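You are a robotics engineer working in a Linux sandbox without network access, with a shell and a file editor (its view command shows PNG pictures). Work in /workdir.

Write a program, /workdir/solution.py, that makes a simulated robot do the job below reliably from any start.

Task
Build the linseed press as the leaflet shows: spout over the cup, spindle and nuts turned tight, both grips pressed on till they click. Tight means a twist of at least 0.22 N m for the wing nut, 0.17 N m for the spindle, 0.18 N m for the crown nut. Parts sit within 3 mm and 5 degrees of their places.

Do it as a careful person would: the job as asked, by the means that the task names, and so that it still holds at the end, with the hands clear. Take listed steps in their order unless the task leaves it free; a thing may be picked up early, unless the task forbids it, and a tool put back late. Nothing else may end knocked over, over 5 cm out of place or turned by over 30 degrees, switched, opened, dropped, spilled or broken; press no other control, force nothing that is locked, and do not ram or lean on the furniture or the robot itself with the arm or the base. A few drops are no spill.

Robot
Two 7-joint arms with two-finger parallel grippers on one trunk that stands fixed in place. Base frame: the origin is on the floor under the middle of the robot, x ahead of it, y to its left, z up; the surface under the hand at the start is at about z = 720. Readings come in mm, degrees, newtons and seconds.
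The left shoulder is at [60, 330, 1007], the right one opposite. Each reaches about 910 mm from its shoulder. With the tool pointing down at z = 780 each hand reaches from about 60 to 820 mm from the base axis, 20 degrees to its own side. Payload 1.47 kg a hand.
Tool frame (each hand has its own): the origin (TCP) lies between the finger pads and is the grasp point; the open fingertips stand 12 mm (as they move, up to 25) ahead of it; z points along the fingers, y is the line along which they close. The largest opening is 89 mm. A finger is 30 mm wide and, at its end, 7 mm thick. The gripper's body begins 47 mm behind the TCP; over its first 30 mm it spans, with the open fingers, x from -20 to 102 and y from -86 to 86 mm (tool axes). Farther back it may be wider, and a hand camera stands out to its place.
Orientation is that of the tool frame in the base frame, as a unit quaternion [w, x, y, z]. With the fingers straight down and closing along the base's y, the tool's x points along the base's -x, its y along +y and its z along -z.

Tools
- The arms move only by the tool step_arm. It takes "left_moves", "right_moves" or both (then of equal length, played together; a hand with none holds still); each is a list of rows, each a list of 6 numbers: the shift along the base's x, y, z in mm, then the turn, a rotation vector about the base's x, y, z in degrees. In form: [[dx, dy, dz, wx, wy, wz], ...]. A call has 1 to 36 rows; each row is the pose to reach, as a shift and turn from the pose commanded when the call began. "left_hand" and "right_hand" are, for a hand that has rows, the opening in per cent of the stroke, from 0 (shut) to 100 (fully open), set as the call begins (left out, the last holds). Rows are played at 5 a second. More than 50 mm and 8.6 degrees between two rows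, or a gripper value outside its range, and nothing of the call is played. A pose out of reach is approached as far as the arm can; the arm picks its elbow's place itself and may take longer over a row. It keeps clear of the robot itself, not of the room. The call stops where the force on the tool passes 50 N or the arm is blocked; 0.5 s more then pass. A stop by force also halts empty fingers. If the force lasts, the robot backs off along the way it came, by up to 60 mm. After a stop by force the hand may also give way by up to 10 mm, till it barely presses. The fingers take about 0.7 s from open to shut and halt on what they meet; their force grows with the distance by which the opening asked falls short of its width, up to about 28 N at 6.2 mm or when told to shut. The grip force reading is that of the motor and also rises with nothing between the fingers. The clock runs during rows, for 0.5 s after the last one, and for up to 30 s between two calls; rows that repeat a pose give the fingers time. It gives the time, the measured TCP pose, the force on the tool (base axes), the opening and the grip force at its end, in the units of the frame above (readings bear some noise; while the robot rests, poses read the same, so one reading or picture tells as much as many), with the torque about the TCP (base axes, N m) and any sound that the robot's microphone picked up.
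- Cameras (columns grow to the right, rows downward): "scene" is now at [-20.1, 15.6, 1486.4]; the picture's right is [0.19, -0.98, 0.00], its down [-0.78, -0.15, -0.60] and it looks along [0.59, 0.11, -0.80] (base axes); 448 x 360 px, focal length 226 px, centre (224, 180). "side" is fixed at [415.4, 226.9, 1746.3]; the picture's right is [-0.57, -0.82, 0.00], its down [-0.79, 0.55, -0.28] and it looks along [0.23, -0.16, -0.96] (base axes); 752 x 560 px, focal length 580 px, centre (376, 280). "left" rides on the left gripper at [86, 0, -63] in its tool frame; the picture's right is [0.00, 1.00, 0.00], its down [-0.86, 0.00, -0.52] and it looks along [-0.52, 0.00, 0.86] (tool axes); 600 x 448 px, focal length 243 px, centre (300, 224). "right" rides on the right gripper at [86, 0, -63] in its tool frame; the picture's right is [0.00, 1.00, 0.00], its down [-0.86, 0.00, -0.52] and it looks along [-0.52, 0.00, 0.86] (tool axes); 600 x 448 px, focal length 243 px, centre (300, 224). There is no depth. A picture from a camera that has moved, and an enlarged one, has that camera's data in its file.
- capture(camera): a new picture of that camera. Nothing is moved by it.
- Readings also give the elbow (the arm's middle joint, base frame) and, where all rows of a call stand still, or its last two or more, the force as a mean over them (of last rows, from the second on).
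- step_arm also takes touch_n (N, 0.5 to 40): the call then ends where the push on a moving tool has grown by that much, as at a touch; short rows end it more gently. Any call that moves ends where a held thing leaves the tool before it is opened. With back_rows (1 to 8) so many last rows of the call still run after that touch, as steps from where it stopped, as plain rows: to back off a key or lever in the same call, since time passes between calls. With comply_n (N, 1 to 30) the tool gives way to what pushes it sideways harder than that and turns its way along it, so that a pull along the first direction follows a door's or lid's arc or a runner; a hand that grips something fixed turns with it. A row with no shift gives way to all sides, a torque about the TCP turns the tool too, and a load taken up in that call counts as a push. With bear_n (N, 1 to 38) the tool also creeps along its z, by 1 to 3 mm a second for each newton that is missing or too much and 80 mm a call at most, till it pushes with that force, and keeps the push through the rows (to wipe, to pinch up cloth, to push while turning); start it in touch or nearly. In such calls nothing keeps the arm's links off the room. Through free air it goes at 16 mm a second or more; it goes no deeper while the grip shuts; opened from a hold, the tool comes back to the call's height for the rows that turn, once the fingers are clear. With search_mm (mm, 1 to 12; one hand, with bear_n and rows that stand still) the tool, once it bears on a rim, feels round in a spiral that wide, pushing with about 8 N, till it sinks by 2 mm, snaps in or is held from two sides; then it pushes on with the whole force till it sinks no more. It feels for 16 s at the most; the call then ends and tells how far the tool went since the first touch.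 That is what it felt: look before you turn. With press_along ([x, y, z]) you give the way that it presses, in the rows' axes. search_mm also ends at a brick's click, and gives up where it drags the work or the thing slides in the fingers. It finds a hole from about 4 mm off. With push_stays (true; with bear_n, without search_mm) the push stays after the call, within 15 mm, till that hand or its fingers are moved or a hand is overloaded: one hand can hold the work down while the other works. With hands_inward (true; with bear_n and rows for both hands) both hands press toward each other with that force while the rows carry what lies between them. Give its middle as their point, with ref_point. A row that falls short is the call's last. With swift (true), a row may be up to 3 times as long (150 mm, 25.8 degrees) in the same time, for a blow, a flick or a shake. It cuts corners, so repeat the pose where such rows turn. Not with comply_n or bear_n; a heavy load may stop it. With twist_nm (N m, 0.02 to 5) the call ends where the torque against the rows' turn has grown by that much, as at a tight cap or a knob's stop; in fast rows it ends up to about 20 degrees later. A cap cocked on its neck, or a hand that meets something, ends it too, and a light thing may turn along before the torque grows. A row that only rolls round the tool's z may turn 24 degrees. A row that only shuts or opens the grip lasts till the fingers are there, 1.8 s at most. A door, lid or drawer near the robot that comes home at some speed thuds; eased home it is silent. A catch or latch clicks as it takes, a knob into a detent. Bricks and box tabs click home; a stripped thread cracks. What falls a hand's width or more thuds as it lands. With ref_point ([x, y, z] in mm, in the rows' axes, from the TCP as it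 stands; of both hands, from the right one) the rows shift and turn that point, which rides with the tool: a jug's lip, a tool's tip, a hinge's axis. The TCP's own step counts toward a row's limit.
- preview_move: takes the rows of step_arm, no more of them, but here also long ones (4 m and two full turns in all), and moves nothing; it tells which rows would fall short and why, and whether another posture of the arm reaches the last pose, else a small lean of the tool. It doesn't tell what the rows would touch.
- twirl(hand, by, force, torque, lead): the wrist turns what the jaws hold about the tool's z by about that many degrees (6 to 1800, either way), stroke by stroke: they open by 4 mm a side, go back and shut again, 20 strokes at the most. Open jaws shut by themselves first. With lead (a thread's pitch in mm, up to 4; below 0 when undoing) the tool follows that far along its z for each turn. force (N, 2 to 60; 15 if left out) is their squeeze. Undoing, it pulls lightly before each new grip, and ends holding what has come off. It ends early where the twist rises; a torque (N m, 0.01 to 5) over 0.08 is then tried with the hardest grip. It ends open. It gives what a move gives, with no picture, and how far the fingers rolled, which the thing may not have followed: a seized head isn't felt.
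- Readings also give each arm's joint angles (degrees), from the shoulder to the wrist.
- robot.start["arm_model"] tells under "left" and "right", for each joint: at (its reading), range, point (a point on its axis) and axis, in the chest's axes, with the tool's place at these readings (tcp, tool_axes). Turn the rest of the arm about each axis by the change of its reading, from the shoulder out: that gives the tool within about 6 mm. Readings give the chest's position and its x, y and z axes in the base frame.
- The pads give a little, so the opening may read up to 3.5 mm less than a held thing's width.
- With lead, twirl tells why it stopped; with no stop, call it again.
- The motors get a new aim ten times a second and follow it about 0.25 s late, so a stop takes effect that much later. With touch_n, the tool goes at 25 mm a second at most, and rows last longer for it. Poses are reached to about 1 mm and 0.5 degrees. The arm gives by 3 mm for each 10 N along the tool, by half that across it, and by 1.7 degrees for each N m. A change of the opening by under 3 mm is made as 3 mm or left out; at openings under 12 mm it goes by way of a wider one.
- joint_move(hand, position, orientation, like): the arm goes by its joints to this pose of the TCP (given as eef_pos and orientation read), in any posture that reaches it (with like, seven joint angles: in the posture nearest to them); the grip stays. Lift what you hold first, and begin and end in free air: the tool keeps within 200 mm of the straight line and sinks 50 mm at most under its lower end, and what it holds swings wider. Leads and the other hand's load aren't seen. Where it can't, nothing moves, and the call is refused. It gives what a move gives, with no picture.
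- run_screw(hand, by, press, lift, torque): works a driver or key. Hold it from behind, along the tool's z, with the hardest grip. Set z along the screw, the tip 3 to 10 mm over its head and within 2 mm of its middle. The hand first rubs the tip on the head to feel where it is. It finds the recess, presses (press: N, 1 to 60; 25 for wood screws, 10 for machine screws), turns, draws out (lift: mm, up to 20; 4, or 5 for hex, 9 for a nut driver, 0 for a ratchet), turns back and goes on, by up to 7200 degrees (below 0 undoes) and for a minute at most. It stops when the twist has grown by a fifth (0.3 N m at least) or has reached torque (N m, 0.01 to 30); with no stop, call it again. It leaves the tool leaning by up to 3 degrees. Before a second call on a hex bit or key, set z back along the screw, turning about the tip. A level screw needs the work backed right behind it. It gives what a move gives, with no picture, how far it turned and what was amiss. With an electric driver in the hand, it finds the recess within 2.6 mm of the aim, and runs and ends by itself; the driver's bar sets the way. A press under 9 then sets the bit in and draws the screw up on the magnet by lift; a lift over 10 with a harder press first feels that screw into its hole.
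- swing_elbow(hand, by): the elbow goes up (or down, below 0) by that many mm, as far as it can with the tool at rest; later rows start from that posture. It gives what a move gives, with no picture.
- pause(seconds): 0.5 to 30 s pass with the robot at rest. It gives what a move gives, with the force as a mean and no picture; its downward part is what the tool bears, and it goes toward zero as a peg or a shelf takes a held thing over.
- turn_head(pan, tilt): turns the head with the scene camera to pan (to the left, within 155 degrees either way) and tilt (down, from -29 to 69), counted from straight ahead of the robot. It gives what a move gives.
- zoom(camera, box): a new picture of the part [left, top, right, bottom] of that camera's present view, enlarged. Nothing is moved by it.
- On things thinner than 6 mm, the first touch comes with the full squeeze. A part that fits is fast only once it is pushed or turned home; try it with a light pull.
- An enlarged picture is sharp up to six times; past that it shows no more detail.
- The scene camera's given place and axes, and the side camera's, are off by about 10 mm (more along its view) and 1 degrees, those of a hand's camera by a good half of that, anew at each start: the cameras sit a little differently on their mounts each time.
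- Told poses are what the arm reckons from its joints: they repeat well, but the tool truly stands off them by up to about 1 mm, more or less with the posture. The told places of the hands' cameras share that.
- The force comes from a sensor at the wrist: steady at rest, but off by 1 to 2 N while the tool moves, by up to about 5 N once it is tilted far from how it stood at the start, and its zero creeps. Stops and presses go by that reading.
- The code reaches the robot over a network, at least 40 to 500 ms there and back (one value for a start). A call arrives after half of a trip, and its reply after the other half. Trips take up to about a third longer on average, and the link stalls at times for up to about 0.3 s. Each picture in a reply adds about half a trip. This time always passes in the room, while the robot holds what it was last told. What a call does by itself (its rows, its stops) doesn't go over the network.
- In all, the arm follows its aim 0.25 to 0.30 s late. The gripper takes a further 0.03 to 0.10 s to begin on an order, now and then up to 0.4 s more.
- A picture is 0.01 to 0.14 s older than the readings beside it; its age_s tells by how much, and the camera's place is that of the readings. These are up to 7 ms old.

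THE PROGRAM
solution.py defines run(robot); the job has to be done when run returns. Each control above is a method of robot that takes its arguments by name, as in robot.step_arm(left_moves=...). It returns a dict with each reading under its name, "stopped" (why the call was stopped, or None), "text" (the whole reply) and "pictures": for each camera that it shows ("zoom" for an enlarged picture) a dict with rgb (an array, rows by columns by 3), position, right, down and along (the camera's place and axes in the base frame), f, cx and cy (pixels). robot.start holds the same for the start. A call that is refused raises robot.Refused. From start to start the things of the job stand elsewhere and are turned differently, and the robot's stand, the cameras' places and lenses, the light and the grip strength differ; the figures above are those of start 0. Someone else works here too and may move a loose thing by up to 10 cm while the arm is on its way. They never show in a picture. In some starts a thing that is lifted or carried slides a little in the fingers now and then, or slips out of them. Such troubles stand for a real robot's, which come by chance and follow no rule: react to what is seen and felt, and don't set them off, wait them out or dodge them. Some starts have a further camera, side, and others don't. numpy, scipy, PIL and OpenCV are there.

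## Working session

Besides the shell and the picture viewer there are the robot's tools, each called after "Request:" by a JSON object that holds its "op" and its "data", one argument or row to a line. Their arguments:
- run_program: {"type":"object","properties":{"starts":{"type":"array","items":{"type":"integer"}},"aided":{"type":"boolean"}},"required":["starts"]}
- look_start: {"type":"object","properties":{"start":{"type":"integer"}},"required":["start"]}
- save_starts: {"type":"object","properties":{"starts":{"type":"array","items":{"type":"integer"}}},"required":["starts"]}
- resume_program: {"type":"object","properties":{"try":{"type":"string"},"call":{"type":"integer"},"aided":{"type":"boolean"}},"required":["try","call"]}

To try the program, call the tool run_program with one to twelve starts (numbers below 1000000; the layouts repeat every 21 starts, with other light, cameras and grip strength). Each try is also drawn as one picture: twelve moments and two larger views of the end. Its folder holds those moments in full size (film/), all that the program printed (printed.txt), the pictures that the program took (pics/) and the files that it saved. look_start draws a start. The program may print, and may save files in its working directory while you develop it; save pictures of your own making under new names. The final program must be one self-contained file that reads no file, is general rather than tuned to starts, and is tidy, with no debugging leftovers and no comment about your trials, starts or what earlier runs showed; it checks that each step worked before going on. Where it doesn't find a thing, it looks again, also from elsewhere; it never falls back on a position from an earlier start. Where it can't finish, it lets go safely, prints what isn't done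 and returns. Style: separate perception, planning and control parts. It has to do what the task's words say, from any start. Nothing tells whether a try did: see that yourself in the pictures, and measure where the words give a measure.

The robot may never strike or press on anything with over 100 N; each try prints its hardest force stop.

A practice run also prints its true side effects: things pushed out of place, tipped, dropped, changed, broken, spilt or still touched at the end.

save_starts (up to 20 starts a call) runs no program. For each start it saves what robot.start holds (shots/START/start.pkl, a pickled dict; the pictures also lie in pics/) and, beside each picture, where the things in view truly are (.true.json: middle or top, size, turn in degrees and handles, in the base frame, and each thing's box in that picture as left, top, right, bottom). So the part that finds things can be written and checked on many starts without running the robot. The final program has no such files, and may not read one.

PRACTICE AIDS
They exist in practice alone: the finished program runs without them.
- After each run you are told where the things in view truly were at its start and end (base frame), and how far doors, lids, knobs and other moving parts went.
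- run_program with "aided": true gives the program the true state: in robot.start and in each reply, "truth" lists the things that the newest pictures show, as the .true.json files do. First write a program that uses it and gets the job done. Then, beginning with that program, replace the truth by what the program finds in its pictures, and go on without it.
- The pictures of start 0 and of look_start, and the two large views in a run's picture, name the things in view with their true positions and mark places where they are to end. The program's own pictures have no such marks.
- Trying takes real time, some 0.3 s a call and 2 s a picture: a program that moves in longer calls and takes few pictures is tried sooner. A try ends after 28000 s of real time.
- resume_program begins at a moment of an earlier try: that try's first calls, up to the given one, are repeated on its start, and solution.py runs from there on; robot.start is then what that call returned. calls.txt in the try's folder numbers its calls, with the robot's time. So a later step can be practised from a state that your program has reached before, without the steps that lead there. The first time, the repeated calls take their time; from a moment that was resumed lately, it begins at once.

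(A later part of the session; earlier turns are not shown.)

```bash
cd /workdir; cat src/a_geometry.py src/b_parts.py
```

```text
import collections
import contextlib
import copy
import functools
import itertools
import re

import cv2
import numpy as np
from scipy.spatial.transform import Rotation

# =============================================================================
# Geometry: poses are 4x4 matrices, lengths are mm and angles are degrees
# =============================================================================

X, Y, Z = np.eye(3)


def norm(v):
    return float(np.linalg.norm(v))


def unit(v):
    v = np.asarray(v, float)
    return v / np.maximum(np.linalg.norm(v, axis=-1, keepdims=True), 1e-12)


def wrap(angle, period=360.0):
    return (angle + period / 2) % period - period / 2


def bearing(v):
    return float(np.degrees(np.arctan2(v[1], v[0])))


def heading(angle):
    return np.array([np.cos(np.radians(angle)), np.sin(np.radians(angle)), 0.0])


def angle_between(a, b):
    return float(np.degrees(np.arccos(np.clip(unit(a) @ unit(b), -1, 1))))


def rotation(vector):
    """The matrix of a rotation vector."""
    return cv2.Rodrigues(np.radians(np.asarray(vector, float)))[0]


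def rotation_vector(matrix):
    return np.degrees(Rotation.from_matrix(matrix[:3, :3]).as_rotvec())


def frame(position=(0, 0, 0), axes=None):
    pose = np.eye(4)
    pose[:3, 3] = position
    if axes is not None:
        pose[:3, :3] = axes[:3, :3]
    return pose


def shift(x=0.0, y=0.0, z=0.0):
    return frame((x, y, z))


def turn(x=0.0, y=0.0, z=0.0):
    return frame(axes=rotation((x, y, z)))


def inverse(pose):
    back = pose[:3, :3].T
    return frame(-back @ pose[:3, 3], back)


def thinned(points, spacing):
    """One point from each cube of that size."""
    return points[np.unique((points // spacing) @ (1.0, 4096.0, 4096.0 ** 2), return_index=True)[1]]


def apply(pose, points):
    return np.asarray(points, float) @ pose[:3, :3].T + pose[:3, 3]


def moved(pose, by):
    return frame(pose[:3, 3] + by, pose)


def turned_about(pose, pivot, vector):
    """The pose after a turn by a rotation vector about a point, both in the base frame."""
    matrix = rotation(vector)
    return frame(pivot + matrix @ (pose[:3, 3] - pivot), matrix @ pose[:3, :3])


def swing(source, target):
    """The shortest rotation vector that takes one direction to another."""
    return unit(np.cross(source, target)) * angle_between(source, target)


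def between(a, b, share):
    """The pose at a share of the straight way from a to b."""
    vector = rotation_vector(b[:3, :3] @ a[:3, :3].T)
    return frame(a[:3, 3] + share * (b[:3, 3] - a[:3, 3]), rotation(vector * share) @ a[:3, :3])


def distance(a, b):
    """How far two poses are apart, as a length and an angle."""
    return norm(a[:3, 3] - b[:3, 3]), norm(rotation_vector(a[:3, :3] @ b[:3, :3].T))


def lean(pose):
    return angle_between(pose[:3, 2], Z)


def yaw(pose):
    return bearing(pose[:3, 0])


class Solid:
    """A convex or hollow piece of a shape, described by a flat outline in its own frame."""

    SKIN = 0.25  # a ray is hidden only where it runs deeper than this through the solid

    def __init__(self, outline, low, high, place, drawn, opaque=True):
        self.outline = np.array(outline, float)
        self.low, self.high = np.array(low, float), np.array(high, float)
        self.place = np.eye(4) if place is None else place
        self.back = inverse(self.place)
        self.drawn, self.opaque = drawn, opaque
        self.cell = max(0.1, np.ptp(self.outline, axis=0).max() / 700)
        self.corner = self.outline.min(0) - 1
        raster = np.zeros(((self.outline.max(0) + 1 - self.corner) / self.cell).astype(int)[::-1], np.uint8)
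        cv2.fillPoly(raster, [np.round((self.outline - self.corner) / self.cell).astype(np.int32)], 1)
        self.raster = cv2.distanceTransform(raster, cv2.DIST_L2, 3) * self.cell > self.SKIN + self.cell

    def placed(self, pose):
        other = copy.copy(self)
        other.place = pose @ self.place
        other.back = inverse(other.place)
        return other

    def rim(self, step):
        """Evenly spread points on the flat outline."""
        return np.vstack([np.linspace(a, b, int(norm(b - a) / step) + 1, endpoint=False)
                          for a, b in zip(self.outline, np.roll(self.outline, -1, 0))])

    def covers(self, a, b):
        rows, columns = self.raster.shape
        i = np.clip(((a - self.corner[0]) / self.cell + 0.5).astype(int), 0, columns - 1)
        j = np.clip(((b - self.corner[1]) / self.cell + 0.5).astype(int), 0, rows - 1)
        return self.raster[j, i]

    def hides(self, points, eye):
        """Which of the points cannot be seen from the eye, both in the shape's frame."""
        start = apply(self.back, points)
        ray = apply(self.back, eye) - start
        ray[np.abs(ray) < 1e-9] = 1e-9
        a, b = (self.low - start) / ray, (self.high - start) / ray
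        enter = np.maximum(np.minimum(a, b).max(1), 0)
        leave = np.minimum(np.maximum(a, b).min(1), 1)
        hidden = leave > enter
        if hidden.any():
            steps = enter[hidden, None] + (leave - enter)[hidden, None] * np.linspace(0.01, 0.99, 28) ** 1.4
            hidden[hidden] = self.inside(start[hidden, None] + steps[..., None] * ray[hidden, None]).any(1)
        return hidden

    @staticmethod
    def line(a, b, step):
        count = max(1, int(norm(b - a) / step))
        share = (np.arange(count)[:, None] + 0.5) / count
        return a + share * (b - a), np.tile(unit(b - a), (count, 1))

    def edges(self, eye, step):
        """Points and tangents on the sharp edges and on the silhouette, in the shape's frame."""
        pieces = self.local_edges(apply(self.back, eye), step) if self.drawn else []
        if not pieces:
            return np.zeros((0, 3)), np.zeros((0, 3))
        points, tangents = (np.vstack(column) for column in zip(*pieces))
        return apply(self.place, points), tangents @ self.place[:3, :3].T


class Lathe(Solid):
    """A profile of (radius, z) corners turned about z. A third entry marks a corner as smooth."""

    def __init__(self, profile, place=None, drawn=True):
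        self.sharp = [corner[:2] for corner in profile if len(corner) == 2 and corner[0] > 0]
        outline = np.array([corner[:2] for corner in profile], float)
        self.sides = [(a, b) for a, b in zip(outline[:-1], outline[1:]) if b[1] > a[1] and a[0] + b[0] > 0]
        radius = outline[:, 0].max()
        low, high = (-radius, -radius, outline[:, 1].min()), (radius, radius, outline[:, 1].max())
        outline = outline.copy()
        outline[outline[:, 0] == 0, 0] = -1
        super().__init__(outline, low, high, place, drawn)

    def inside(self, p):
        return self.covers(np.hypot(p[..., 0], p[..., 1]), p[..., 2])

    def surface(self, step):
        rings = []
        for radius, z in self.rim(step):
            angles = np.linspace(0, 2 * np.pi, int(2 * np.pi * max(radius, 0) / step) + 1, endpoint=False)
            rings.append(np.column_stack([radius * np.cos(angles), radius * np.sin(angles), 0 * angles + z]))
        return apply(self.place, np.vstack(rings))

    def local_edges(self, eye, step):
        pieces = []
        for radius, z in self.sharp:
            angles = np.linspace(0, 2 * np.pi, max(8, int(2 * np.pi * radius / step)), endpoint=False)
            c, s = np.cos(angles), np.sin(angles)
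            pieces.append((np.column_stack([radius * c, radius * s, 0 * c + z]), np.column_stack([-s, c, 0 * c])))
        for (r0, z0), (r1, z1) in self.sides:
            cosine = (r0 + (r1 - r0) / (z1 - z0) * (eye[2] - z0)) / max(np.hypot(eye[0], eye[1]), 1e-6)
            if abs(cosine) < 1 and np.hypot(r1 - r0, z1 - z0) > step / 2:
                for sign in (1, -1):
                    radial = heading(bearing(eye) + sign * np.degrees(np.arccos(cosine)))
                    pieces.append(self.line(r0 * radial + z0 * Z, r1 * radial + z1 * Z, step))
        return pieces


class Prism(Solid):
    """An outline of (x, y) corners drawn out along z."""

    def __init__(self, outline, bottom, top, place=None, drawn=True, opaque=True):
        outline = np.array(outline, float)
        super().__init__(outline, (*outline.min(0), bottom), (*outline.max(0), top), place, drawn, opaque)

    def inside(self, p):
        level = (p[..., 2] > self.low[2] + self.SKIN) & (p[..., 2] < self.high[2] - self.SKIN)
        return level & self.covers(p[..., 0], p[..., 1])

    def surface(self, step):
        cap = np.mgrid[self.low[0]:self.high[0]:step, self.low[1]:self.high[1]:step].reshape(2, -1).T
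        cap, rim = cap[self.covers(*cap.T)], self.rim(step)
        levels = np.linspace(self.low[2], self.high[2], int((self.high[2] - self.low[2]) / step) + 2)
        layers = [(rim, z) for z in levels] + [(cap, levels[0]), (cap, levels[-1])]
        return apply(self.place, np.vstack([np.column_stack([flat, np.full(len(flat), z)]) for flat, z in layers]))

    def local_edges(self, eye, step):
        corners = np.column_stack([self.outline, np.zeros(len(self.outline))])
        bottom, top = self.low[2] * Z, self.high[2] * Z
        pieces = []
        for before, corner, after in zip(np.roll(corners, 1, 0), corners, np.roll(corners, -1, 0)):
            if norm(after - corner) > step / 2:
                pieces += [self.line(corner + level, after + level, step) for level in (bottom, top)]
            facing = [np.cross(side, eye - corner)[2] > 0 for side in (corner - before, after - corner)]
            if facing[0] != facing[1] or angle_between(corner - before, after - corner) > 40:
                pieces.append(self.line(corner + bottom, corner + top, step))
        return pieces


def block(xs, ys, zs, place=None, **looks):
    return Prism([(xs[0], ys[0]), (xs[1], ys[0]), (xs[1], ys[1]), (xs[0], ys[1])], *zs, place, **looks)


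def rounded(corners, radius):
    """A convex, anticlockwise outline with its corners rounded."""
    corners = np.array(corners, float)
    outline = []
    for before, corner, after in zip(np.roll(corners, 1, 0), corners, np.roll(corners, -1, 0)):
        first = bearing(corner - before) - 90
        sweep = wrap(bearing(after - corner) - 90 - first)
        centre = corner - heading(first + sweep / 2)[:2] * radius / np.cos(np.radians(sweep / 2))
        outline += [centre + radius * heading(a)[:2] for a in np.linspace(first, first + sweep, 5)]
    return outline


class Shape:
    """A union of solids."""

    def __init__(self, *solids):
        self.solids = solids
        corners = np.vstack([apply(s.place, list(itertools.product(*zip(s.low, s.high)))) for s in solids])
        self.low, self.high = corners.min(0), corners.max(0)
        self.middle = (self.low + self.high) / 2
        self.radius = norm(self.high - self.low) / 2
        self.corners = np.array(list(itertools.product(*zip(self.low, self.high))))

    def hides(self, points, eye):
        hidden = np.zeros(len(points), bool)
        for solid in self.solids:
            if solid.opaque:
                hidden[~hidden] = solid.hides(points[~hidden], eye)
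        return hidden

    def surface(self):
        return np.vstack([solid.surface(1.2) for solid in self.solids]).astype(np.float32)

    def placed(self, pose):
        return [solid.placed(pose) for solid in self.solids]

    def edges(self, eye, step):
        points, tangents = zip(*(solid.edges(eye, step) for solid in self.solids))
        return np.vstack(points), np.vstack(tangents)


# =============================================================================
# The kit and the hand: shapes in their own frames, z up as the leaflet draws them
# =============================================================================

TABLE = 720.0
ROD_X, ROD_TOP, SEAT_Y = 68.0, 182.0, -79.0
PIN_X, PIN_TOP = 52.0, 28.0
RACK_PEG_X, RACK_TOP = 60.0, 12.0


class Hold:
    """Where the fingers may close on a part: along a span of a line that runs with its z.

    turns lists the ways that the fingers may close, counted from the part's y; None allows all.
    With wall, they close on a wall that far from the line.
    """

    def __init__(self, width, span, x=0.0, turns=None, cost=0.0, wall=0.0):
        self.width, self.span, self.x, self.cost, self.wall = width, span, x, cost, wall
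        self.turns = range(0, 360, 15) if turns is None else [a + half for a in turns for half in (0, 180)]


class Kind:
    """A sort of part.

    period: after how many degrees about z it looks the same again, 0 if it is round.
    handles: holds by which it can be drawn over the table, but not lifted.
    rests: the turns about x that it can lie in; the first `usual` of them are those of a kit laid out.
    staged: those in which it may be set down between two grasps; from a small one it tips upright.
    two_ended: it is the same upside down. soft: it bears only a light grip.
    """

    def __init__(self, name, solids, colour, count=1, period=0, holds=(), handles=(), rests=(0,), usual=1,
                 staged=(0, 25, 90), two_ended=False, soft=False):
        self.name, self.colour, self.count, self.period = name, colour, count, period
        self.shape, self.holds, self.handles = Shape(*solids), holds, handles
        self.rests, self.usual, self.staged, self.two_ended, self.soft = rests, usual, staged, two_ended, soft

    def resting(self, x, y, angle, rest=0, spin=0):
        """The pose on the table with the part's middle over x, y."""
        pose = turn(z=angle) @ turn(x=rest) @ turn(z=spin)
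        middle = apply(pose, self.shape.middle)
        return moved(pose, (x - middle[0], y - middle[1], TABLE - self.depth(rest, spin)))

    @functools.cache
    def depth(self, rest, spin):
        return float(apply(turn(x=rest) @ turn(z=spin), self.shape.surface)[:, 2].min())

    def headings(self, rest, step):
        """The turns about the vertical that look different in that rest."""
        period = self.period if rest % 180 == 0 else 360
        return np.arange(0, period, step) if period else [0]


def both_ends(make):
    return [make(turn(z=angle)) for angle in (0, 180)]


BASE = Kind("base", [
    Prism(rounded([(-97.8, 57.8), (-97.8, -29.8), (-49.7, -107.8), (49.7, -107.8), (97.8, -29.8), (97.8, 57.8)], 15),
          1.5, 13.7),
    *both_ends(lambda end: Lathe([(0, 12), (3.9, 12, 0), (3.9, 180), (3, ROD_TOP), (0, ROD_TOP)], end @ shift(ROD_X))),
    Lathe([(0, -0.5), (18, -0.5, 0), (18, 46, 0), (48, 46, 0), (48, 51.7), (0, 51.7)]),
    Lathe([(22.2, 14), (25.3, 14, 0), (25.3, 18.4), (23.8, 18.4), (22.2, 17, 0)], shift(y=SEAT_Y)),
    *[block((42.6, 46.5), (-6, 6), (51, 57.5), turn(z=angle), drawn=False) for angle in (90, 20, 160, -38, -142)],
    *[block(xs, (-48, -43), (51, 57.5), drawn=False) for xs in ((-15, -10.5), (10.5, 15))],
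], "green", period=360)

RACK = Kind("rack", [
    block((-85, 85), (-28, 28), (0, 11)),
    Lathe([(6.6, 11, 0), (11.9, 11, 0), (11.9, 40.5), (6.6, 40.5)]),
    *both_ends(lambda end: Lathe([(0, 11), (4, 11), (4, 52), (0, 52)], end @ shift(RACK_PEG_X), drawn=False)),
], "wood", period=180)

CUP = Kind("cup", [
    Lathe([(0, 0), (19, 0), (21, 2), (21, 31.9), (19.4, 33), (17.9, 31.9), (17.9, 3, 0), (0, 3)]),
], "steel", holds=[Hold(42, (3, 31))], rests=(0, 90, 180))

PAN = Kind("pan", [
    Lathe([(0, 0), (42, 0), (42, 17.1), (39, 17.1), (39, 3), (5, 3), (5, 8.7), (3.5, 11.2), (0, 11.2)]),
    *[block(xs, (-65.8, -41), (0, 17.1)) for xs in ((-9.6, -6.9), (6.9, 9.6))],
    block((-9.6, 9.6), (-65.8, -41), (0, 3), drawn=False),
], "steel", period=360, rests=(0, 180),
    holds=[Hold(84, (1, 17), turns=range(45, 136, 15)), Hold(7.4, (5, 17), cost=8, wall=38.3)])

PLATE = Kind("plate", [
    Lathe([(5.5, 0), (21.6, 0), (21.6, 10.4), (20.1, 12), (18.3, 12), (17.3, 11, 0), (16.4, 12), (12.4, 12),
           (11.4, 11, 0), (10.4, 12), (5.5, 12)]),
], "brass", holds=[Hold(43.2, (0.5, 10.4))], rests=(0, 180, 90))

RING = Kind("ring", [
    Lathe([(22.2, 4.7), (25.6, 4.7, 0), (25.6, 0), (29.2, 0), (29.2, 17.1), (28.5, 17.9), (25.2, 17.9), (25.2, 20.8),
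           (24.2, 21.8), (23.2, 21.8), (22.2, 20.8)]),
], "steel", count=3, holds=[Hold(58.4, (0.5, 17))], rests=(0, 180, 90))

PUCK = Kind("puck", [
    Lathe([(0, 0), (19.7, 0, 0), (20.8, 1.2), (20.8, 22.8), (19.7, 24), (0, 24)]),
], "wood", holds=[Hold(41.6, (2, 22))], rests=(0, 90), two_ended=True, soft=True)

PISTON = Kind("piston", [
    Lathe([(0, 0), (20.3, 0, 0), (21.7, 1.5), (21.7, 19), (20.7, 20), (12, 20, 0), (12, 35), (11, 36, 0), (0, 36)]),
], "green", holds=[Hold(24, (21, 35)), Hold(43.4, (2, 19), cost=2)], rests=(0, 90, 180, 122))

PILLAR = Kind("pillar", [
    Lathe([(4.55, 1.5), (6.1, 0), (10, 0), (10, 125), (6.1, 125), (4.55, 123.5)]),
], "steel", count=2, holds=[Hold(20, (95, 124)), Hold(20, (60, 90), cost=2)], rests=(90, 0), usual=0, staged=(0, 90),
    two_ended=True)

CROSSHEAD = Kind("crosshead", [
    *both_ends(lambda end: Lathe([(4.7, 0), (14, 0), (14, 17.6), (4.7, 17.6)], end @ shift(ROD_X))),
    *both_ends(lambda end: Prism([(14, 0), (58, 0), (58, 14.5), (14, 20.5)], -9, 9, end @ turn(x=90))),
    Lathe([(6.5, 0), (17, 0), (17, 23.6), (8, 23.6), (6.5, 22.2)]),
], "green", period=180, rests=(0, 90, 180), staged=(0,),
    holds=[Hold(34, (1, 23), turns=(-15, 0, 15)), *[Hold(18, (1, 16), x, turns=(0,), cost=6) for x in (-36, 36)]],
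    handles=[Hold(28, (1, 17), x, turns=range(-45, 46, 15)) for x in (-ROD_X, ROD_X)])

WASHER = Kind("washer", [
    Lathe([(4.55, 1.05), (5.55, 0), (12, 0), (12, 6), (5.55, 6), (4.55, 4.95)]),
], "steel", count=2, holds=[Hold(24, (0, 6))], two_ended=True)

WING_NUT = Kind("wing nut", [
    Lathe([(4.3, 0), (9.1, 0), (9.1, 11.6), (4.3, 11.6)]),
    *both_ends(lambda end: Prism([(8, 0.6), (9.3, 0.6), (19.7, 12.8), (19.1, 19.1), (14.2, 19.8), (7.9, 11.6)],
                                 -1.7, 1.7, end @ turn(x=90))),
], "brass", count=2, period=180, rests=(0, 180, 125), staged=(0, 25, 125),
    holds=[Hold(18.2, (0, 11.5), turns=(0,)), Hold(18.2, (0, 11.5), turns=(-20, 20), cost=5),
           Hold(39.4, (12, 19), turns=(90,), cost=8)])

SPINDLE_BODY = Lathe([(0, 0), (3, 0), (4.8, 3.1, 0), (4.8, 23, 0), (5.85, 23), (5.85, 53, 0), (12.8, 53, 0), (13.9, 54.1),
                      (13.9, 66.1), (12.8, 67.2, 0), (2.9, 67.2, 0), (2.9, 90.2), (1.7, 91.5, 0), (0, 91.5)])
SPINDLE = Kind("spindle", [
    SPINDLE_BODY, Lathe([(0, 67), (6, 67, 0), (6, 78.8, 0), (0, 78.8)], drawn=False),
], "steel", holds=[Hold(27.8, (54, 66)), Hold(11.7, (14, 51), cost=5)], rests=(80, 114), staged=(80,))
SPINDLE_WITH_DRIVE = Shape(SPINDLE_BODY, block((-5.9, 5.9), (-3.9, 3.9), (67.2, 78.6)))

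BAR = Kind("bar", [
    *both_ends(lambda end: Lathe([(0, 0), (12, 0), (12, 11), (4, 11, 0), (4, 26.3), (3, PIN_TOP), (0, PIN_TOP)],
                                 end @ shift(PIN_X))),
    *both_ends(lambda end: Prism([(12, -8.45), (44, -6.3), (44, 6.3), (12, 8.45)], 0, 11.9, end)),
    block((-13.3, 13.3), (-11.4, 11.4), (0, 11.9)),
    block((-6.45, 6.45), (-4.5, 4.5), (6, 11.9), opaque=False),
], "green", period=180, rests=(0, 90, 180), staged=(0, 20, 90),
    holds=[Hold(22.8, (0.5, 11.5), turns=(0,)), *[Hold(8, (13, 26), x, cost=12) for x in (-PIN_X, PIN_X)]])

CROWN = Kind("crown nut", [
    Lathe([(3.2, 10), (3.2, 0), (13.4, 0), (13.4, 15.3), (11, 18, 0), (6, 20.3, 0), (0, 21)]),
], "brass", holds=[Hold(26.8, (0.5, 15))], rests=(0, 90, 180))

GRIP = Kind("grip", [
    Lathe([(0, 17), (4.2, 17, 0), (4.2, 1.2), (5.5, 0), (9.5, 0), (11.5, 18), (11.5, 28, 0), (9, 33), (0, 33)]),
], "wood", count=2, holds=[Hold(23, (17, 29))], rests=(90, 83.7, 0, 180), usual=2, staged=(0, 90))

KINDS = [BASE, RACK, CROSSHEAD, BAR, PISTON, PLATE, CROWN, WING_NUT, PUCK, GRIP, PAN, RING, CUP, WASHER, SPINDLE, PILLAR]

STROKE = 88.8
CAMERA_MOUNT = frame((86, 0, -63), np.array([[0, 1, 0], [-0.85618, 0, -0.51668], [-0.51668, 0, 0.85618]]).T)
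PAD_HALF, PAD_SETBACK, PAD_LENGTH = 14.65, 1.55, 37.4


def fingertip(opening):
    """How far the fingertips stand ahead of the TCP."""
    return np.sqrt(55 ** 2 - (opening / 2 - 9) ** 2) - 30.45


FINGER = Shape(
    Prism(rounded([(-PAD_HALF, -38.95), (PAD_HALF, -38.95), (PAD_HALF, -PAD_SETBACK), (-PAD_HALF, -PAD_SETBACK)], 3),
          -2.1, -0.06),
    Prism([(-15.8, -40.1), (15.8, -40.1)] + rounded([(-15.8, -40), (15.8, -40), (15.8, 0), (-15.8, 0)], 4.2)[10:],
          -7.07, -2.1),
    block((-7.7, 7.7), (-40, -11.55), (-14.04, -7.07)),
    block((-12, 12), (-62, -33), (-28, -7.5), drawn=False),
    block((-8, 8), (-56, -40.6), (-25, -3), drawn=False),
)


def finger_shape(opening):
    """Both fingers in the tool frame."""
    return Shape(*[solid for side in (0, 180)
                   for solid in FINGER.placed(turn(z=side) @ shift(0, opening / 2, fingertip(opening)) @ turn(x=90))])
```

```bash
cd /workdir; cat src/c_edges.py
```

```text
# =============================================================================
# Perception: fitting shapes to the edges in pictures
# =============================================================================

class View:
    """A picture with the place of its camera and the things known to stand in the way."""

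    def __init__(self, picture, camera, blockers=()):
        self.rgb = picture["rgb"]
        self.camera = camera
        self.focal = float(picture["f"])
        self.centre = np.array([picture["cx"], picture["cy"]], float) - 0.5
        self.size = np.array(self.rgb.shape[1::-1])
        self.blockers = list(blockers)
        self.tone = cv2.GaussianBlur(np.sqrt(self.rgb.astype(np.float32) + 6), (0, 0), 0.8)
        slope = np.linalg.norm(self.tone[::3, 2::3] - self.tone[::3, :-2:3], axis=2) / 2
        self.noise = max(float(np.quantile(slope, 0.35)), 0.012)
        self.oriented = {}

    def around(self, points, margin):
        """The piece of this view that shows the points, with a margin in pixels."""
        pixels = self.project(points)
        low = np.clip(pixels.min(0) - margin, 0, self.size - 16).astype(int)
        high = np.clip(pixels.max(0) + margin, low + 16, self.size).astype(int)
        piece = copy.copy(self)
        piece.rgb, piece.tone = (np.array(image[low[1]:high[1], low[0]:high[0]]) for image in (self.rgb, self.tone))
        piece.centre, piece.size, piece.oriented = self.centre - low, high - low, {}
        return piece

    @property
    def eye(self):
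        return self.camera[:3, 3]

    def project(self, points, camera=None):
        camera = self.camera if camera is None else camera
        local = (np.asarray(points, float) - camera[:3, 3]) @ camera[:3, :3]
        return self.centre + self.focal * local[..., :2] / np.maximum(local[..., 2:], 1e-3)

    def shows(self, points, margin=4):
        pixels = self.project(points)
        ahead = (points - self.eye) @ self.camera[:3, 2] > 10
        return ahead & np.all((pixels > margin) & (pixels < self.size - 1 - margin), axis=-1)

    def hidden(self, points):
        hidden = np.zeros(len(points), bool)
        for shape, pose in self.blockers:
            back = inverse(pose)
            hidden[~hidden] = shape.hides(apply(back, points[~hidden]), apply(back, self.eye))
        return hidden

    def pixel_size(self, point):
        return max((point - self.eye) @ self.camera[:3, 2], 10.0) / self.focal

    def on_level(self, pixel, z):
        """Where the ray through a pixel meets a level plane."""
        ray = self.camera[:3, :3] @ np.append((np.asarray(pixel) - self.centre) / self.focal, 1)
        return self.eye + ray * (z - self.eye[2]) / ray[2]

    def sample(self, pixels, image=None):
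        grid = np.ascontiguousarray(pixels.reshape(len(pixels), -1, 2), np.float32)
        values = cv2.remap(self.tone if image is None else image, grid, None, cv2.INTER_LINEAR,
                           borderMode=cv2.BORDER_REPLICATE)
        return values.reshape(*pixels.shape[:-1], -1)

    def edge_maps(self, shrink):
        """For eight directions, how clearly an edge with that normal runs near each pixel."""
        if shrink not in self.oriented:
            tone = cv2.resize(self.tone, None, fx=1 / shrink, fy=1 / shrink, interpolation=cv2.INTER_AREA)
            gx, gy = (cv2.Sobel(tone, cv2.CV_32F, *order) / 8 for order in ((1, 0), (0, 1)))
            xx, xy, yy = (gx * gx).sum(2), (gx * gy).sum(2), (gy * gy).sum(2)
            strength = np.sqrt(xx + yy)
            around = cv2.blur(strength, (9, 9))
            clear = strength ** 2 / (strength ** 2 + around ** 2 + (2.5 * self.noise) ** 2)
            direction = np.arctan2(2 * xy, xx - yy)
            maps = [clear * np.maximum(np.cos(direction - k * np.pi / 4), 0) ** 3 for k in range(8)]
            self.oriented[shrink] = [cv2.GaussianBlur(cv2.dilate(m.astype(np.float32), np.ones((2, 2))), (0, 0), 0.7)
                                     for m in maps]
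        return self.oriented[shrink]


class Outline:
    """The edge points of a shape that a view should show, and the edges really found near them."""

    def __init__(self, view, shape, pose, spacing=5.0):
        self.view = view
        eye = apply(inverse(pose), view.eye)
        step = max(spacing * view.pixel_size(apply(pose, shape.middle)), 0.4)
        points, tangents = shape.edges(eye, step)
        keep = view.shows(apply(pose, points))
        keep[keep] = ~shape.hides(points[keep], eye)
        keep[keep] = ~view.hidden(apply(pose, points[keep]))
        self.points, self.tangents = points[keep], tangents[keep]
        self.lay(pose)

    def __len__(self):
        return len(self.points)

    def lay(self, pose):
        self.pixels = self.view.project(apply(pose, self.points))
        self.along = unit(self.view.project(apply(pose, self.points + 0.1 * self.tangents)) - self.pixels)
        self.normals = self.along[:, ::-1] * (1, -1)

    def search(self, reach):
        """Finds, along each normal, the sub-pixel offsets of edges and how clear they are."""
        across = np.arange(-reach - 2, reach + 3.0)
        grid = (self.pixels[:, None, None] + across[None, :, None, None] * self.normals[:, None, None]
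                + np.arange(-3, 4, 1.5)[None, None, :, None] * self.along[:, None, None])
        profile = self.view.sample(grid).mean(2)
        slope = np.linalg.norm(profile[:, 2:] - profile[:, :-2], axis=2) / 2
        before, middle, after = slope[:, :-2], slope[:, 1:-1], slope[:, 2:]
        peak = (middle >= before) & (middle > after)
        self.offsets = across[2:-2] + 0.5 * (before - after) / np.minimum(before - 2 * middle + after, -1e-6) * peak
        floor = 2.2 * self.view.noise + 0.15 * slope.max(1, keepdims=True)
        self.clarity = peak * middle ** 4 / (middle ** 4 + floor ** 4)

    def pull(self, at, spread):
        """For model edges at these offsets: the way to the edges that match them, and their weight."""
        gap = self.offsets - at[:, None]
        weight = self.clarity * np.exp(-0.5 * (gap / spread) ** 2)
        total = weight.sum(1)
        return (weight * gap).sum(1) / np.maximum(total, 1e-9), total / (total + 0.15)

    def agreement(self):
        """For each edge point, how well an edge of the picture lies right on it."""
        self.search(3)
        return (self.clarity * np.exp(-0.5 * (self.offsets / 1.2) ** 2)).max(1)

    def votes(self, reach, shrink):
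        """The mean edge response for each shift of the whole outline by up to reach shrunk pixels."""
        maps = self.view.edge_maps(shrink)
        rows, columns = maps[0].shape
        total = np.zeros((2 * reach + 1, 2 * reach + 1), np.float32)
        kinds = np.round(np.arctan2(self.normals[:, 1], self.normals[:, 0]) * 8 / np.pi).astype(int) % 8
        weights = (np.bincount(kinds)[kinds] + 3.0) ** -0.5
        corners = np.round((self.pixels + 0.5) / shrink).astype(int) - reach
        for (u, v), kind, weight in zip(corners, kinds, weights / weights.sum()):
            u0, v0, u1, v1 = max(u, 0), max(v, 0), min(u + len(total), columns), min(v + len(total), rows)
            if u1 > u0 and v1 > v0:
                total[v0 - v:v1 - v, u0 - u:u1 - u] += weight * maps[kind][v0:v1, u0:u1]
        return total


def adjust(scene, slack, spreads=(4.0, 2.5, 1.5, 1.0)):
    """Finds the parameters that lay the model's edges on those of the pictures.

    scene(parameters) lists (view, camera, shape, pose); slack tells how far each parameter may
    be off zero. Returns the parameters, the share of edges that agree and the number of points.
    """
    slack = np.asarray(slack, float)
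    values = np.zeros(len(slack))
    outlines = []
    for index, spread in enumerate(spreads):
        items = scene(values)
        if index in (0, 2):
            outlines = [Outline(view, shape, view.camera @ inverse(camera) @ pose)
                        for view, camera, shape, pose in items]
        used = [k for k, outline in enumerate(outlines) if len(outline)]
        if not used:
            return values, 0.0, 0
        nudged = [scene(values + 0.01 * step) for step in np.eye(len(values))]
        slopes = []
        for k in used:
            outline, (view, camera, _, pose) = outlines[k], items[k]
            outline.lay(view.camera @ inverse(camera) @ pose)
            outline.search(int(2.5 * spread) + 2)
            pixels = np.array([view.project(apply(other[k][3], outline.points), other[k][1]) for other in nudged])
            slopes.append(((pixels - outline.pixels) * outline.normals).sum(2).T / 0.01)
        slope = np.vstack(slopes)
        change = np.zeros(len(values))
        for _ in range(6):
            gap, weight = map(np.concatenate, zip(*(outlines[k].pull(s @ change, spread)
                                                    for k, s in zip(used, slopes))))
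            weight = weight / spread ** 2
            matrix = slope.T @ (weight[:, None] * slope) + np.diag(slack ** -2)
            change += np.linalg.solve(matrix, slope.T @ (weight * gap) - (values + change) / slack ** 2)
        values = values + change
    agreement = []
    for outline, (view, camera, _, pose) in zip(outlines, scene(values)):
        if len(outline):
            outline.lay(view.camera @ inverse(camera) @ pose)
            agreement.append(outline.agreement())
    agreement = np.concatenate(agreement)
    return values, float(agreement.mean()), len(agreement)


class Fit:
    """A pose found for a shape, with the share of its edge points that the pictures confirm."""

    CHANCE = 0.35  # about the share that a wrong pose can reach

    def __init__(self, pose, score=0.0, points=0):
        self.pose, self.score, self.points = pose, score, points

    @property
    def evidence(self):
        return (self.score - self.CHANCE) * self.points

    @property
    def sure(self):
        return self.score > 0.5 and self.evidence > 20


def refine(views, shape, pose, slack, axes=None, spreads=(4.0, 2.5, 1.5, 1.0)):
    """Fits a pose that is nearly right. slack: three shifts and three turns along the given axes."""
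    axes = np.eye(3) if axes is None else axes[:3, :3]
    slack = np.asarray(slack, float)
    free = slack > 0
    pivot = apply(pose, shape.middle)

    def placed(values):
        step = np.zeros(6)
        step[free] = values
        return moved(turned_about(pose, pivot, axes @ step[3:]), axes @ step[:3])

    def scene(values):
        at = placed(values)
        return [(view, view.camera, shape, at) for view in views]

    values, score, points = adjust(scene, slack[free], spreads)
    return Fit(placed(values), score, points)


def sweep(view, shape, poses, reach, plane=(X, Y), keep=3):
    """Slides each pose by up to reach in a plane and returns the best few places, best first."""
    found = []
    for pose in poses:
        middle = apply(pose, shape.middle)
        size = view.pixel_size(middle)
        shrink = int(np.clip(round(0.5 / size), 1, 4))
        outline = Outline(view, shape, pose, spacing=4.0 * shrink)
        if len(outline) < 12:
            continue
        middle = apply(pose, outline.points.mean(0))
        slope = np.column_stack([view.project(middle + way) - view.project(middle) for way in plane])
        span = int(min(reach * np.abs(slope).sum(1).max() / shrink, 110)) + 1
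        votes = outline.votes(span, shrink)
        rows, columns = np.nonzero(votes >= cv2.dilate(votes, np.ones((5, 5))))
        steps = np.linalg.solve(slope, np.array([columns - span, rows - span], float) * shrink).T
        scores = votes[rows, columns] * (np.linalg.norm(steps, axis=1) <= reach)
        found += [Fit(moved(pose, steps[k] @ np.array(plane)), float(scores[k]), len(outline))
                  for k in np.argsort(-scores)[:keep] if scores[k] > 0]
    return sorted(found, key=lambda fit: -fit.score)[:keep]


def locate(views, shape, poses, reach, slack, axes=None, keep=3):
    """Searches about the given poses and returns the best fit."""
    plane = (X, Y) if axes is None else (axes[:3, 0], axes[:3, 1])
    fits = [refine(views, shape, rough.pose, slack, axes) for rough in sweep(views[0], shape, poses, reach, plane, keep)]
    return max(fits, key=lambda fit: fit.score, default=Fit(poses[0]))


def follow(view, shape, pose, reach, slack, turns=(0,)):
    """Fits a shape that should have this pose, and searches round it where that does not fit well."""
    fit = refine([view], shape, pose, slack)
    if fit.score < 0.82:
        poses = [turned_about(pose, apply(pose, shape.middle), angle * Z) for angle in turns]
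        other = locate([view], shape, poses, reach, slack)
        if other.score > fit.score + 0.03 and other.evidence > fit.evidence:
            return other
    return fit


def refine_in_all(views, shape, pose, slack):
    """Fits a pose to views from several sides, which may disagree by a trifle. slack is along the shape's axes."""
    pose = refine(views, shape, pose, slack, pose, (9.0, 6.0, 4.0, 3.0)).pose
    fits = [refine([view], shape, pose, (0.6, 0.6, 0.3, 0, 0, 0)) for view in views]
    points = sum(fit.points for fit in fits)
    return Fit(pose, sum(fit.score * fit.points for fit in fits) / max(points, 1), points)
```

```bash
cd /workdir; cat src/d_detect.py src/e_eyes.py
```

```text
# =============================================================================
# Perception: finding parts on the table
# =============================================================================

COLOURS = ("table", "steel", "green", "brass", "wood", "other", "glare", "unseen")
LIKENESS = {("steel", "glare"): 1, ("brass", "glare"): 0.9, ("brass", "steel"): 0.25, ("brass", "wood"): 0.4,
            ("green", "steel"): 0.2, ("wood", "brass"): 0.4}
PLAN_CELL = 2.0  # mm, the grain of the views from straight above in which parts are sought


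def silhouette(view, shape, pose, grow=1.5):
    """The pixels that a shape covers, grown by some mm."""
    mask = np.zeros(view.size[::-1], np.uint8)
    points = apply(pose, shape.surface)
    points = points[view.shows(points, margin=0)]
    if len(points):
        columns, rows = np.round(view.project(points)).astype(int).T
        mask[rows, columns] = 1
        size = 2 * int(min(np.ceil(grow / view.pixel_size(points.mean(0))), 25)) + 1
        mask = cv2.dilate(mask, cv2.getStructuringElement(cv2.MORPH_ELLIPSE, (size, size)))
    return mask > 0


def stitched(tiles):
    """One picture from rows of equally enlarged pictures that adjoin, with their exposure evened out."""
    def gain(a, b):
        return np.median((a + 1.0) / (b + 1.0), axis=0)

    def joined(pieces, axis):
        for k in range(1, len(pieces)):
            pieces[k] = pieces[k] * gain(pieces[k - 1].take(-1, axis), pieces[k].take(0, axis)).astype(np.float32)
        return np.concatenate(pieces, axis)

    rgb = joined([joined([tile["rgb"].astype(np.float32) for tile in row], 1) for row in tiles], 0)
    return dict(tiles[0][0], rgb=np.clip(rgb, 0, 255).astype(np.uint8))


def colours(view):
    """Labels each pixel by its hue against that of the blue table, which shadows leave alone."""
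    smooth = cv2.GaussianBlur(view.rgb.astype(np.float32), (0, 0), 1.3) + 4
    red, blue = np.log(smooth[..., 0] / smooth[..., 1]), np.log(smooth[..., 2] / smooth[..., 1])
    bluish = (blue - red > 0.15) & (blue > 0.02) & (smooth[..., 1] > 45)
    table = (np.median(red[bluish]), np.median(blue[bluish])) if bluish.mean() > 0.12 else (-0.18, 0.14)
    red, blue = red - table[0], blue - table[1]
    labels = np.select(
        [red > 0.85,
         (red + blue < -0.14) & (red < 0.11),
         (blue < -0.34) & (blue < -0.12 - 1.45 * red),
         red > 0.31,
         (red - blue > 0.13) & (smooth[..., 0] > 235),
         red - blue > 0.13],
        [COLOURS.index(name) for name in ("other", "green", "brass", "wood", "glare", "steel")], 0).astype(np.uint8)
    for shape, pose in view.blockers:
        labels[silhouette(view, shape, pose)] = COLOURS.index("unseen")
    return labels


def from_above(view, labels, z, low, high, cell=PLAN_CELL):
    """The labels as they would lie on a level plane, indexed by x and y from the low corner."""
    camera = np.array([[view.focal, 0, view.centre[0]], [0, view.focal, view.centre[1]], [0, 0, 1]]) @ view.camera[:3, :3].T
    mapping = camera @ np.column_stack([cell * Y, cell * X, np.array([low[0], low[1], z]) - view.eye])
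    rows, columns = (np.subtract(high, low) / cell).astype(int)
    return cv2.warpPerspective(labels, mapping, (columns, rows), flags=cv2.WARP_INVERSE_MAP | cv2.INTER_NEAREST,
                               borderValue=COLOURS.index("unseen"))


@functools.cache
def stencil(kind, rest, angle):
    """A part seen from above: weights that add up to 1 on it, the same round it, and its mean height."""
    points = apply(kind.resting(0, 0, angle, rest), kind.shape.surface)
    half = int(np.abs(points[:, :2]).max() / PLAN_CELL) + 7
    tops = np.zeros((2 * half + 1, 2 * half + 1), np.float32)
    np.maximum.at(tops, tuple(np.round(points[:, :2] / PLAN_CELL).astype(int).T + half), points[:, 2])
    body = (tops > 0).astype(np.uint8)
    away = cv2.distanceTransform(1 - body, cv2.DIST_L2, 3) * PLAN_CELL
    around = (away > 3) & (away < 11)
    return *((mask / mask.sum()).astype(np.float32) for mask in (body, around)), float(points[:, 2].mean())


def proposals(view, labels, kind, rests, low, high):
    """Poses at which a patch of the part's colour, with bare table round it, has about its size and form."""
    found = []
    for rest in rests:
        angles = kind.headings(rest, 10 if np.ptp(kind.shape.corners, axis=0).max() > 70 else 20)
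        plan = from_above(view, labels, stencil(kind, rest, angles[0])[2], low, high)
        own = np.array([LIKENESS.get((kind.colour, name), kind.colour == name) for name in COLOURS], np.float32)[plan]
        crowd = 0.5 * own + np.array([name not in ("table", "unseen") for name in COLOURS], np.float32)[plan]
        answers = np.array([cv2.filter2D(own, -1, body, borderType=cv2.BORDER_CONSTANT) - cv2.filter2D(crowd, -1, around)
                            for body, around, _ in (stencil(kind, rest, angle) for angle in angles)])
        best = answers.max(0)
        for i, j in zip(*np.nonzero((best >= cv2.dilate(best, np.ones((13, 13)))) & (best > 0.18))):
            x, y = low[0] + PLAN_CELL * i, low[1] + PLAN_CELL * j
            likely = [k for k in np.argsort(-answers[:, i, j])[:6] if answers[k, i, j] > best[i, j] - 0.15]
            found.append((float(best[i, j]), [kind.resting(x, y, angles[k], rest) for k in likely]))
    return sorted(found, key=lambda entry: -entry[0])


def on_table_slack(kind, pose, height=1.5):
    """The ways in which a resting part can be off its guessed pose."""
    turning = kind.period or 10 < lean(pose) < 170
    return 4, 4, height, 0, 0, 8 * bool(turning)


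class Thing:
    """A part or fixture: where it was last known to be, and where it last rested.

    A studied one has been seen closely from two sides.
    """

    def __init__(self, kind, pose, score=1.0, studied=False):
        self.kind, self.score, self.studied = kind, score, studied
        self.rest_at(pose)

    def rest_at(self, pose):
        """Notes a resting pose. One that is a trifle over or under the table is put right on it."""
        afloat = apply(pose, self.kind.shape.surface)[:, 2].min() - TABLE
        self.pose = self.rested = moved(pose, -afloat * Z) if afloat < 4 else pose

    @property
    def middle(self):
        return apply(self.pose, self.kind.shape.middle)

    @property
    def points(self):
        return apply(self.pose, self.kind.shape.surface)

    @property
    def convincing(self):
        return self.score > (0.55 if self.kind.soft else 0.68)

    def overlaps(self, other):
        """Whether the two would share much of their ground."""
        if norm((self.middle - other.middle)[:2]) > self.kind.shape.radius + other.kind.shape.radius:
            return False
        mine, theirs = (np.unique((thing.points[::3, :2] // 4) @ (4096, 1)) for thing in (self, other))
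        return len(np.intersect1d(mine, theirs)) > 0.3 * min(len(mine), len(theirs))


def sight(view, labels, kinds, low, high, tumbled=False):
    """What could be parts of these kinds in one view, within the given corners of the table."""
    seen = np.array([view.on_level(corner, TABLE) for corner in itertools.product(*zip((0, 0), view.size))])
    if np.all((seen - view.eye) @ view.camera[:3, 2] > 0):
        low, high = np.maximum(low, seen.min(0)[:2]), np.minimum(high, seen.max(0)[:2])
    if np.any(np.subtract(high, low) < 30):
        return []
    labels = labels.copy()
    things = []
    for kind in kinds:
        rests = kind.rests if tumbled else kind.rests[:kind.usual]
        certain, tries = [], (2 + kind.count) * (1 + tumbled)
        for match, poses in proposals(view, labels, kind, rests, low, high):
            if not tries or len(certain) == kind.count:
                break
            if any(Thing(kind, poses[0]).overlaps(other) for other in certain):
                continue
            tries -= 1
            piece = view.around(np.vstack([apply(pose, kind.shape.corners) for pose in poses]), 30)
            fit = locate([piece], kind.shape, poses, 15, on_table_slack(kind, poses[0]), keep=2)
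            whole = view.shows(apply(fit.pose, kind.shape.surface[::50])).mean()
            middle, level = apply(fit.pose, kind.shape.middle), apply(frame(poses[0][:3, 3], fit.pose), kind.shape.middle)[2]
            pose = moved(fit.pose, view.on_level(view.project(middle), level) - middle)
            things.append(Thing(kind, pose, float((fit.score + 0.5 * match) / 1.5 * min(1, 0.4 + 0.7 * whole))))
            if things[-1].score > 0.7:
                labels[silhouette(view, kind.shape, fit.pose, 2.5)] = COLOURS.index("unseen")
                certain.append(things[-1])
    return things


def choose(candidates, wanted, taken=()):
    """The likeliest candidates that leave each other room, as many of each kind as are wanted.

    A candidate counts for more where several views agree on it.
    """
    def support(thing):
        scores = sorted((other.score for other in candidates if other.kind is thing.kind
                         and norm(other.middle - thing.middle) < 5 and other is not thing), reverse=True)
        return thing.score + 0.15 * min(sum(scores[:1]), thing.score)

    chosen = []
    for thing in sorted(candidates, key=support, reverse=True):
        if (thing.score > 0.4 and sum(other.kind is thing.kind for other in chosen) < wanted.get(thing.kind, 0)
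                and not any(thing.overlaps(other) for other in (*taken, *chosen))):
            chosen.append(thing)
    return chosen


def colour_share(view, kind, pose):
    """Whether enough of what a part would cover has its colour, from 0 to 1."""
    if kind.colour == "steel":
        return 1.0
    points = apply(pose, kind.shape.surface[::25])
    points = points[view.shows(points) & ~view.hidden(points)]
    if not len(points):
        return 0.0
    red, green, blue = view.sample(view.project(points), view.rgb)[:, :3].astype(float).T + 4
    own = green > 0.98 * blue if kind.colour == "green" else red > 0.98 * blue
    return min(1.0, 2 * own.mean())


def strays(view, kind, things):
    """Patches of a part's colour that none of the things accounts for: how unlike the part each is, and where."""
    bare = copy.copy(view)
    bare.blockers = view.blockers[:1]
    own = np.array([LIKENESS.get((kind.colour, name), kind.colour == name) > 0.8 for name in COLOURS])[colours(bare)]
    covered = np.zeros(own.shape, bool)
    for thing in things:
        mask = silhouette(view, thing.kind.shape, thing.pose, 3)
        covered |= mask
        if thing.kind.colour == kind.colour or (thing.kind.colour, kind.colour) == ("brass", "steel"):
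            own &= ~mask
        elif thing.kind is BASE and kind.colour == "steel":
            own &= ~silhouette(view, Shape(*BASE.shape.solids[1:3]), thing.pose, 3)
    size = int(2.5 / view.pixel_size(view.on_level(view.size / 2, TABLE))) | 1
    disc = cv2.getStructuringElement(cv2.MORPH_ELLIPSE, (size, size))
    own = cv2.morphologyEx(cv2.morphologyEx(own.astype(np.uint8), cv2.MORPH_CLOSE, disc), cv2.MORPH_OPEN, disc)
    count, patches, facts, centres = cv2.connectedComponentsWithStats(own)
    usual = np.count_nonzero(stencil(kind, kind.rests[0], 0)[0]) * PLAN_CELL ** 2
    found = []
    for k in range(1, count):
        ratio = facts[k, cv2.CC_STAT_AREA] * view.pixel_size(view.on_level(centres[k], TABLE)) ** 2 / usual
        if 0.15 < ratio < 5:
            ray = np.array([view.on_level(centres[k], z) for z in np.arange(TABLE, TABLE + 260, 3)])
            found.append((abs(np.log(ratio)) + 0.6 * covered[patches == k].mean(), ray[np.argmin(view.hidden(ray))]))
    return found


def identify(views, kind, spot, guesses=()):
    """How a part lies on the surface at a spot, from close views of several sides.

    The guesses and the rests that it has on a flat top are tried first, then all ways of leaning.
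    """
    levels = {0.0, max(round(spot[2] - TABLE), 0)} if spot[2] < TABLE + 25 else {spot[2] - TABLE}
    slack = (5, 5, 5, 7, 7, 7 * bool(kind.period))

    def best(attitudes, step, keep):
        rough = []
        for (rest, spin), level in itertools.product(attitudes, levels):
            poses = [moved(kind.resting(*spot[:2], angle, rest, spin), level * Z) for angle in kind.headings(rest, step)]
            rough += sweep(views[0], kind.shape, poses, 20 + 0.3 * kind.shape.radius, keep=2)
        rough.sort(key=lambda fit: -fit.score * fit.points ** 0.2)
        return [refine_in_all(views, kind.shape, fit.pose, slack) for fit in rough[:keep]]

    def evidence(fit):
        return fit.evidence * min(colour_share(view, kind, fit.pose) for view in views)

    fits = [refine_in_all(views, kind.shape, pose, np.multiply(slack, 0.4)) for pose in guesses]
    fits += best([(rest, 0) for rest in kind.rests], 6 if kind.shape.radius > 45 else 12, 16)
    if max(fits, key=evidence, default=Fit(None)).score < 0.7:
        leans = range(12, 91 if kind.two_ended else 180, 13)
        fits += best(itertools.product(leans, range(0, kind.period or 1, 30)), 15, 12)
    fit = max(fits, key=evidence, default=Fit(None))
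    return fit if fit.sure and evidence(fit) > 0.6 * fit.evidence else None


def sight_in_hand(view, kind, tool, in_hand):
    """Fits a held part, which can have slid and turned between the pads. The pose is in the base frame."""
    slack = (2, 0.3, 2, 0.4, 3, 2 * bool(kind.period))
    fit = refine([view], kind.shape, tool @ in_hand, slack, tool)
    if fit.score < 0.7:
        guesses = [tool @ shift(z=depth) @ turn(y=angle) @ in_hand for angle in (0, -6, 6, -13, 13, -22, 22) for depth in (0, 6)]
        fits = [refine([view], kind.shape, rough.pose, (5, 0.3, 5, 0.4, 6, slack[5]), tool)
                for rough in sweep(view, kind.shape, guesses, 12, view.camera[:3, :2].T, keep=5)]
        fits = [other for other in fits if other.score > fit.score + 0.08
                and abs((inverse(tool) @ other.pose - in_hand)[1, 3]) < 2]
        fit = max([fit, *fits], key=lambda other: other.score)
    return fit


# =============================================================================
# Perception: the hand cameras, and the map of what stands on the table
# =============================================================================

MAP_LOW, MAP_HIGH = np.array([120.0, -840.0]), np.array([1200.0, 840.0])
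FINE, COARSE = 1.5, 6.0  # mm, the cells of the height maps
FRONT_EDGE = 246.0  # nearer the robot than this there is at most the table's rim
TALLEST = 330.0  # mm over the table, taken for what no picture shows the top of


class Eye:
    """The camera on one hand."""

    def __init__(self, robot, arm):
        self.robot, self.arm = robot, arm
        self.mount = CAMERA_MOUNT
        self.lens = View(robot.start["pictures"][arm.side], CAMERA_MOUNT)

    def enlarged(self, box):
        return self.robot.zoom(camera=self.arm.side, box=[int(v) for v in box])["pictures"]["zoom"]

    def box_round(self, points):
        """The box in the whole picture that shows these points of the tool frame best."""
        pixels = np.clip(self.lens.project(points, self.mount), 0, self.lens.size)
        size = self.lens.size * np.clip((np.ptp(pixels, axis=0) / self.lens.size).max(), 1 / 6, 1)
        low = np.clip((pixels.min(0) + pixels.max(0) - size) / 2, 0, self.lens.size - size)
        return [*low, *(low + size)]

    def share_in_view(self, points):
        self.lens.camera = self.arm.pose @ self.mount
        return self.lens.shows(points).mean()

    def view(self, picture, blockers):
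        tool = self.arm.pose
        return View(picture, tool @ self.mount, [(finger_shape(self.arm.width), tool), *blockers])

    def whole(self, blockers=()):
        return self.view(self.robot.capture(camera=self.arm.side)["pictures"][self.arm.side], blockers)

    def wide(self, blockers=()):
        """A sharp view of the part of the picture that lies ahead of the fingers."""
        tiles = [[self.enlarged((u, v, u + 200, v + 149)) for u in (100, 300)] for v in (10, 159)]
        return self.view(stitched(tiles), blockers)

    def close_up(self, points, margin, blockers=()):
        """An enlarged view of some points and of all within the margin round them."""
        local = apply(inverse(self.arm.pose), points)
        around = np.vstack([local + margin * way for axis in self.mount[:3, :2].T for way in (axis, -axis)])
        return self.view(self.enlarged(self.box_round(around)), blockers)

    def calibrate(self):
        """Finds how the camera sits on the hand from pictures of the fingers. Tells how well they fit."""
        slack = (4, 4, 4, 1, 1, 1)
        self.mount = CAMERA_MOUNT
        self.arm.open_to(11)
        shots = [(View(self.enlarged((170, 215, 430, 409)), CAMERA_MOUNT), finger_shape(self.arm.width))]
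        depths = [frame(depth * CAMERA_MOUNT[:3, 2]) for depth in range(-9, 10, 3)]
        rough = locate([shots[0][0]], shots[0][1], depths, 18, slack, CAMERA_MOUNT, keep=4).pose
        self.mount = inverse(rough) @ CAMERA_MOUNT
        for width, sides in ((11, (0,)), (49, (-1, 1)), (STROKE, (-1, 1))):
            self.arm.open_to(width)
            for side in sides:
                ends = itertools.product((-22, 22), side * width / 2 + np.array([-22, 22]), fingertip(width) + np.array([-34, 8]))
                shots.append((View(self.enlarged(self.box_round(list(ends))), CAMERA_MOUNT), finger_shape(self.arm.width)))

        def hand(values):
            return moved(turned_about(rough, np.zeros(3), values[3:]), values[:3])

        values, score, _ = adjust(lambda values: [(view, CAMERA_MOUNT, shape, hand(values)) for view, shape in shots],
                                  slack, (10, 7, 5, 3, 2, 1.5, 1))
        self.mount = inverse(hand(values)) @ CAMERA_MOUNT
        return score


def unknown_heights(views, things):
    """A coarse height map of whatever hides the table in all views and is none of the things."""
    free = []
    for view in views:
        labels = colours(view)
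        count, patches, facts, _ = cv2.connectedComponentsWithStats((labels == COLOURS.index("table")).astype(np.uint8))
        seen = (patches > 0) & (facts[patches, cv2.CC_STAT_AREA] > 0.004 * labels.size)
        free.append(seen.astype(np.uint8))
        for thing in things:
            pixels = cv2.findNonZero(silhouette(view, thing.kind.shape, thing.pose, 4).astype(np.uint8))
            if pixels is not None:
                cv2.fillConvexPoly(free[-1], cv2.convexHull(pixels), 1)

    def carved(height):
        return np.any([from_above(view, seen, TABLE + height, MAP_LOW + COARSE / 2, MAP_HIGH + COARSE / 2, COARSE) == 1
                       for view, seen in zip(views, free)], axis=0)

    solid = cv2.morphologyEx((~carved(0)).astype(np.uint8), cv2.MORPH_OPEN, np.ones((2, 2))) > 0
    solid[:int((FRONT_EDGE - MAP_LOW[0]) / COARSE)] = False
    heights = np.full(solid.shape, TABLE, np.float32)
    for height in np.arange(10, TALLEST + 1, 10):
        heights[solid] = TABLE + height
        solid &= ~carved(height)
    return heights


class Terrain:
    """How high things stand over each spot of the table."""

    def __init__(self, unknown, clouds):
        ratio = round(COARSE / FINE)
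        self.fine = np.repeat(np.repeat(unknown, ratio, 0), ratio, 1)
        for points in clouds:
            np.maximum.at(self.fine, self.cells(points, FINE), points[:, 2].astype(np.float32))
        self.coarse = self.fine.reshape(len(unknown), ratio, -1, ratio).max(axis=(1, 3))
        self.padded = {}

    @staticmethod
    def cells(points, cell):
        last = np.round((MAP_HIGH - MAP_LOW) / cell).astype(int) - 1
        return tuple(np.clip(((points[..., k] - MAP_LOW[k]) / cell).astype(int), 0, last[k]) for k in (0, 1))

    def room(self, points, margin):
        """How far each point could sink before a ball of that radius round it meets something."""
        cell, heights = (FINE, self.fine) if margin < 9 else (COARSE, self.coarse)
        if margin not in self.padded:
            discs = [(2 * round(margin * across / cell) + 1, margin * up) for across, up in ((1, 0.5), (0.8, 0.85), (0.45, 1))]
            self.padded[margin] = np.max([cv2.dilate(heights, cv2.getStructuringElement(cv2.MORPH_ELLIPSE, (size, size))) + up
                                          for size, up in discs], axis=0)
        return points[..., 2] - self.padded[margin][self.cells(points, cell)]

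    def clear(self, poses, points, margin):
        """For each pose, whether all these points of its frame keep the margin."""
        poses = np.asarray(poses, np.float32)
        answers = [self.room(points @ some[:, :3, :3].transpose(0, 2, 1) + some[:, None, :3, 3], margin).min(1) > 0
                   for some in np.split(poses, range(400, len(poses), 400))]
        return np.concatenate(answers)
```

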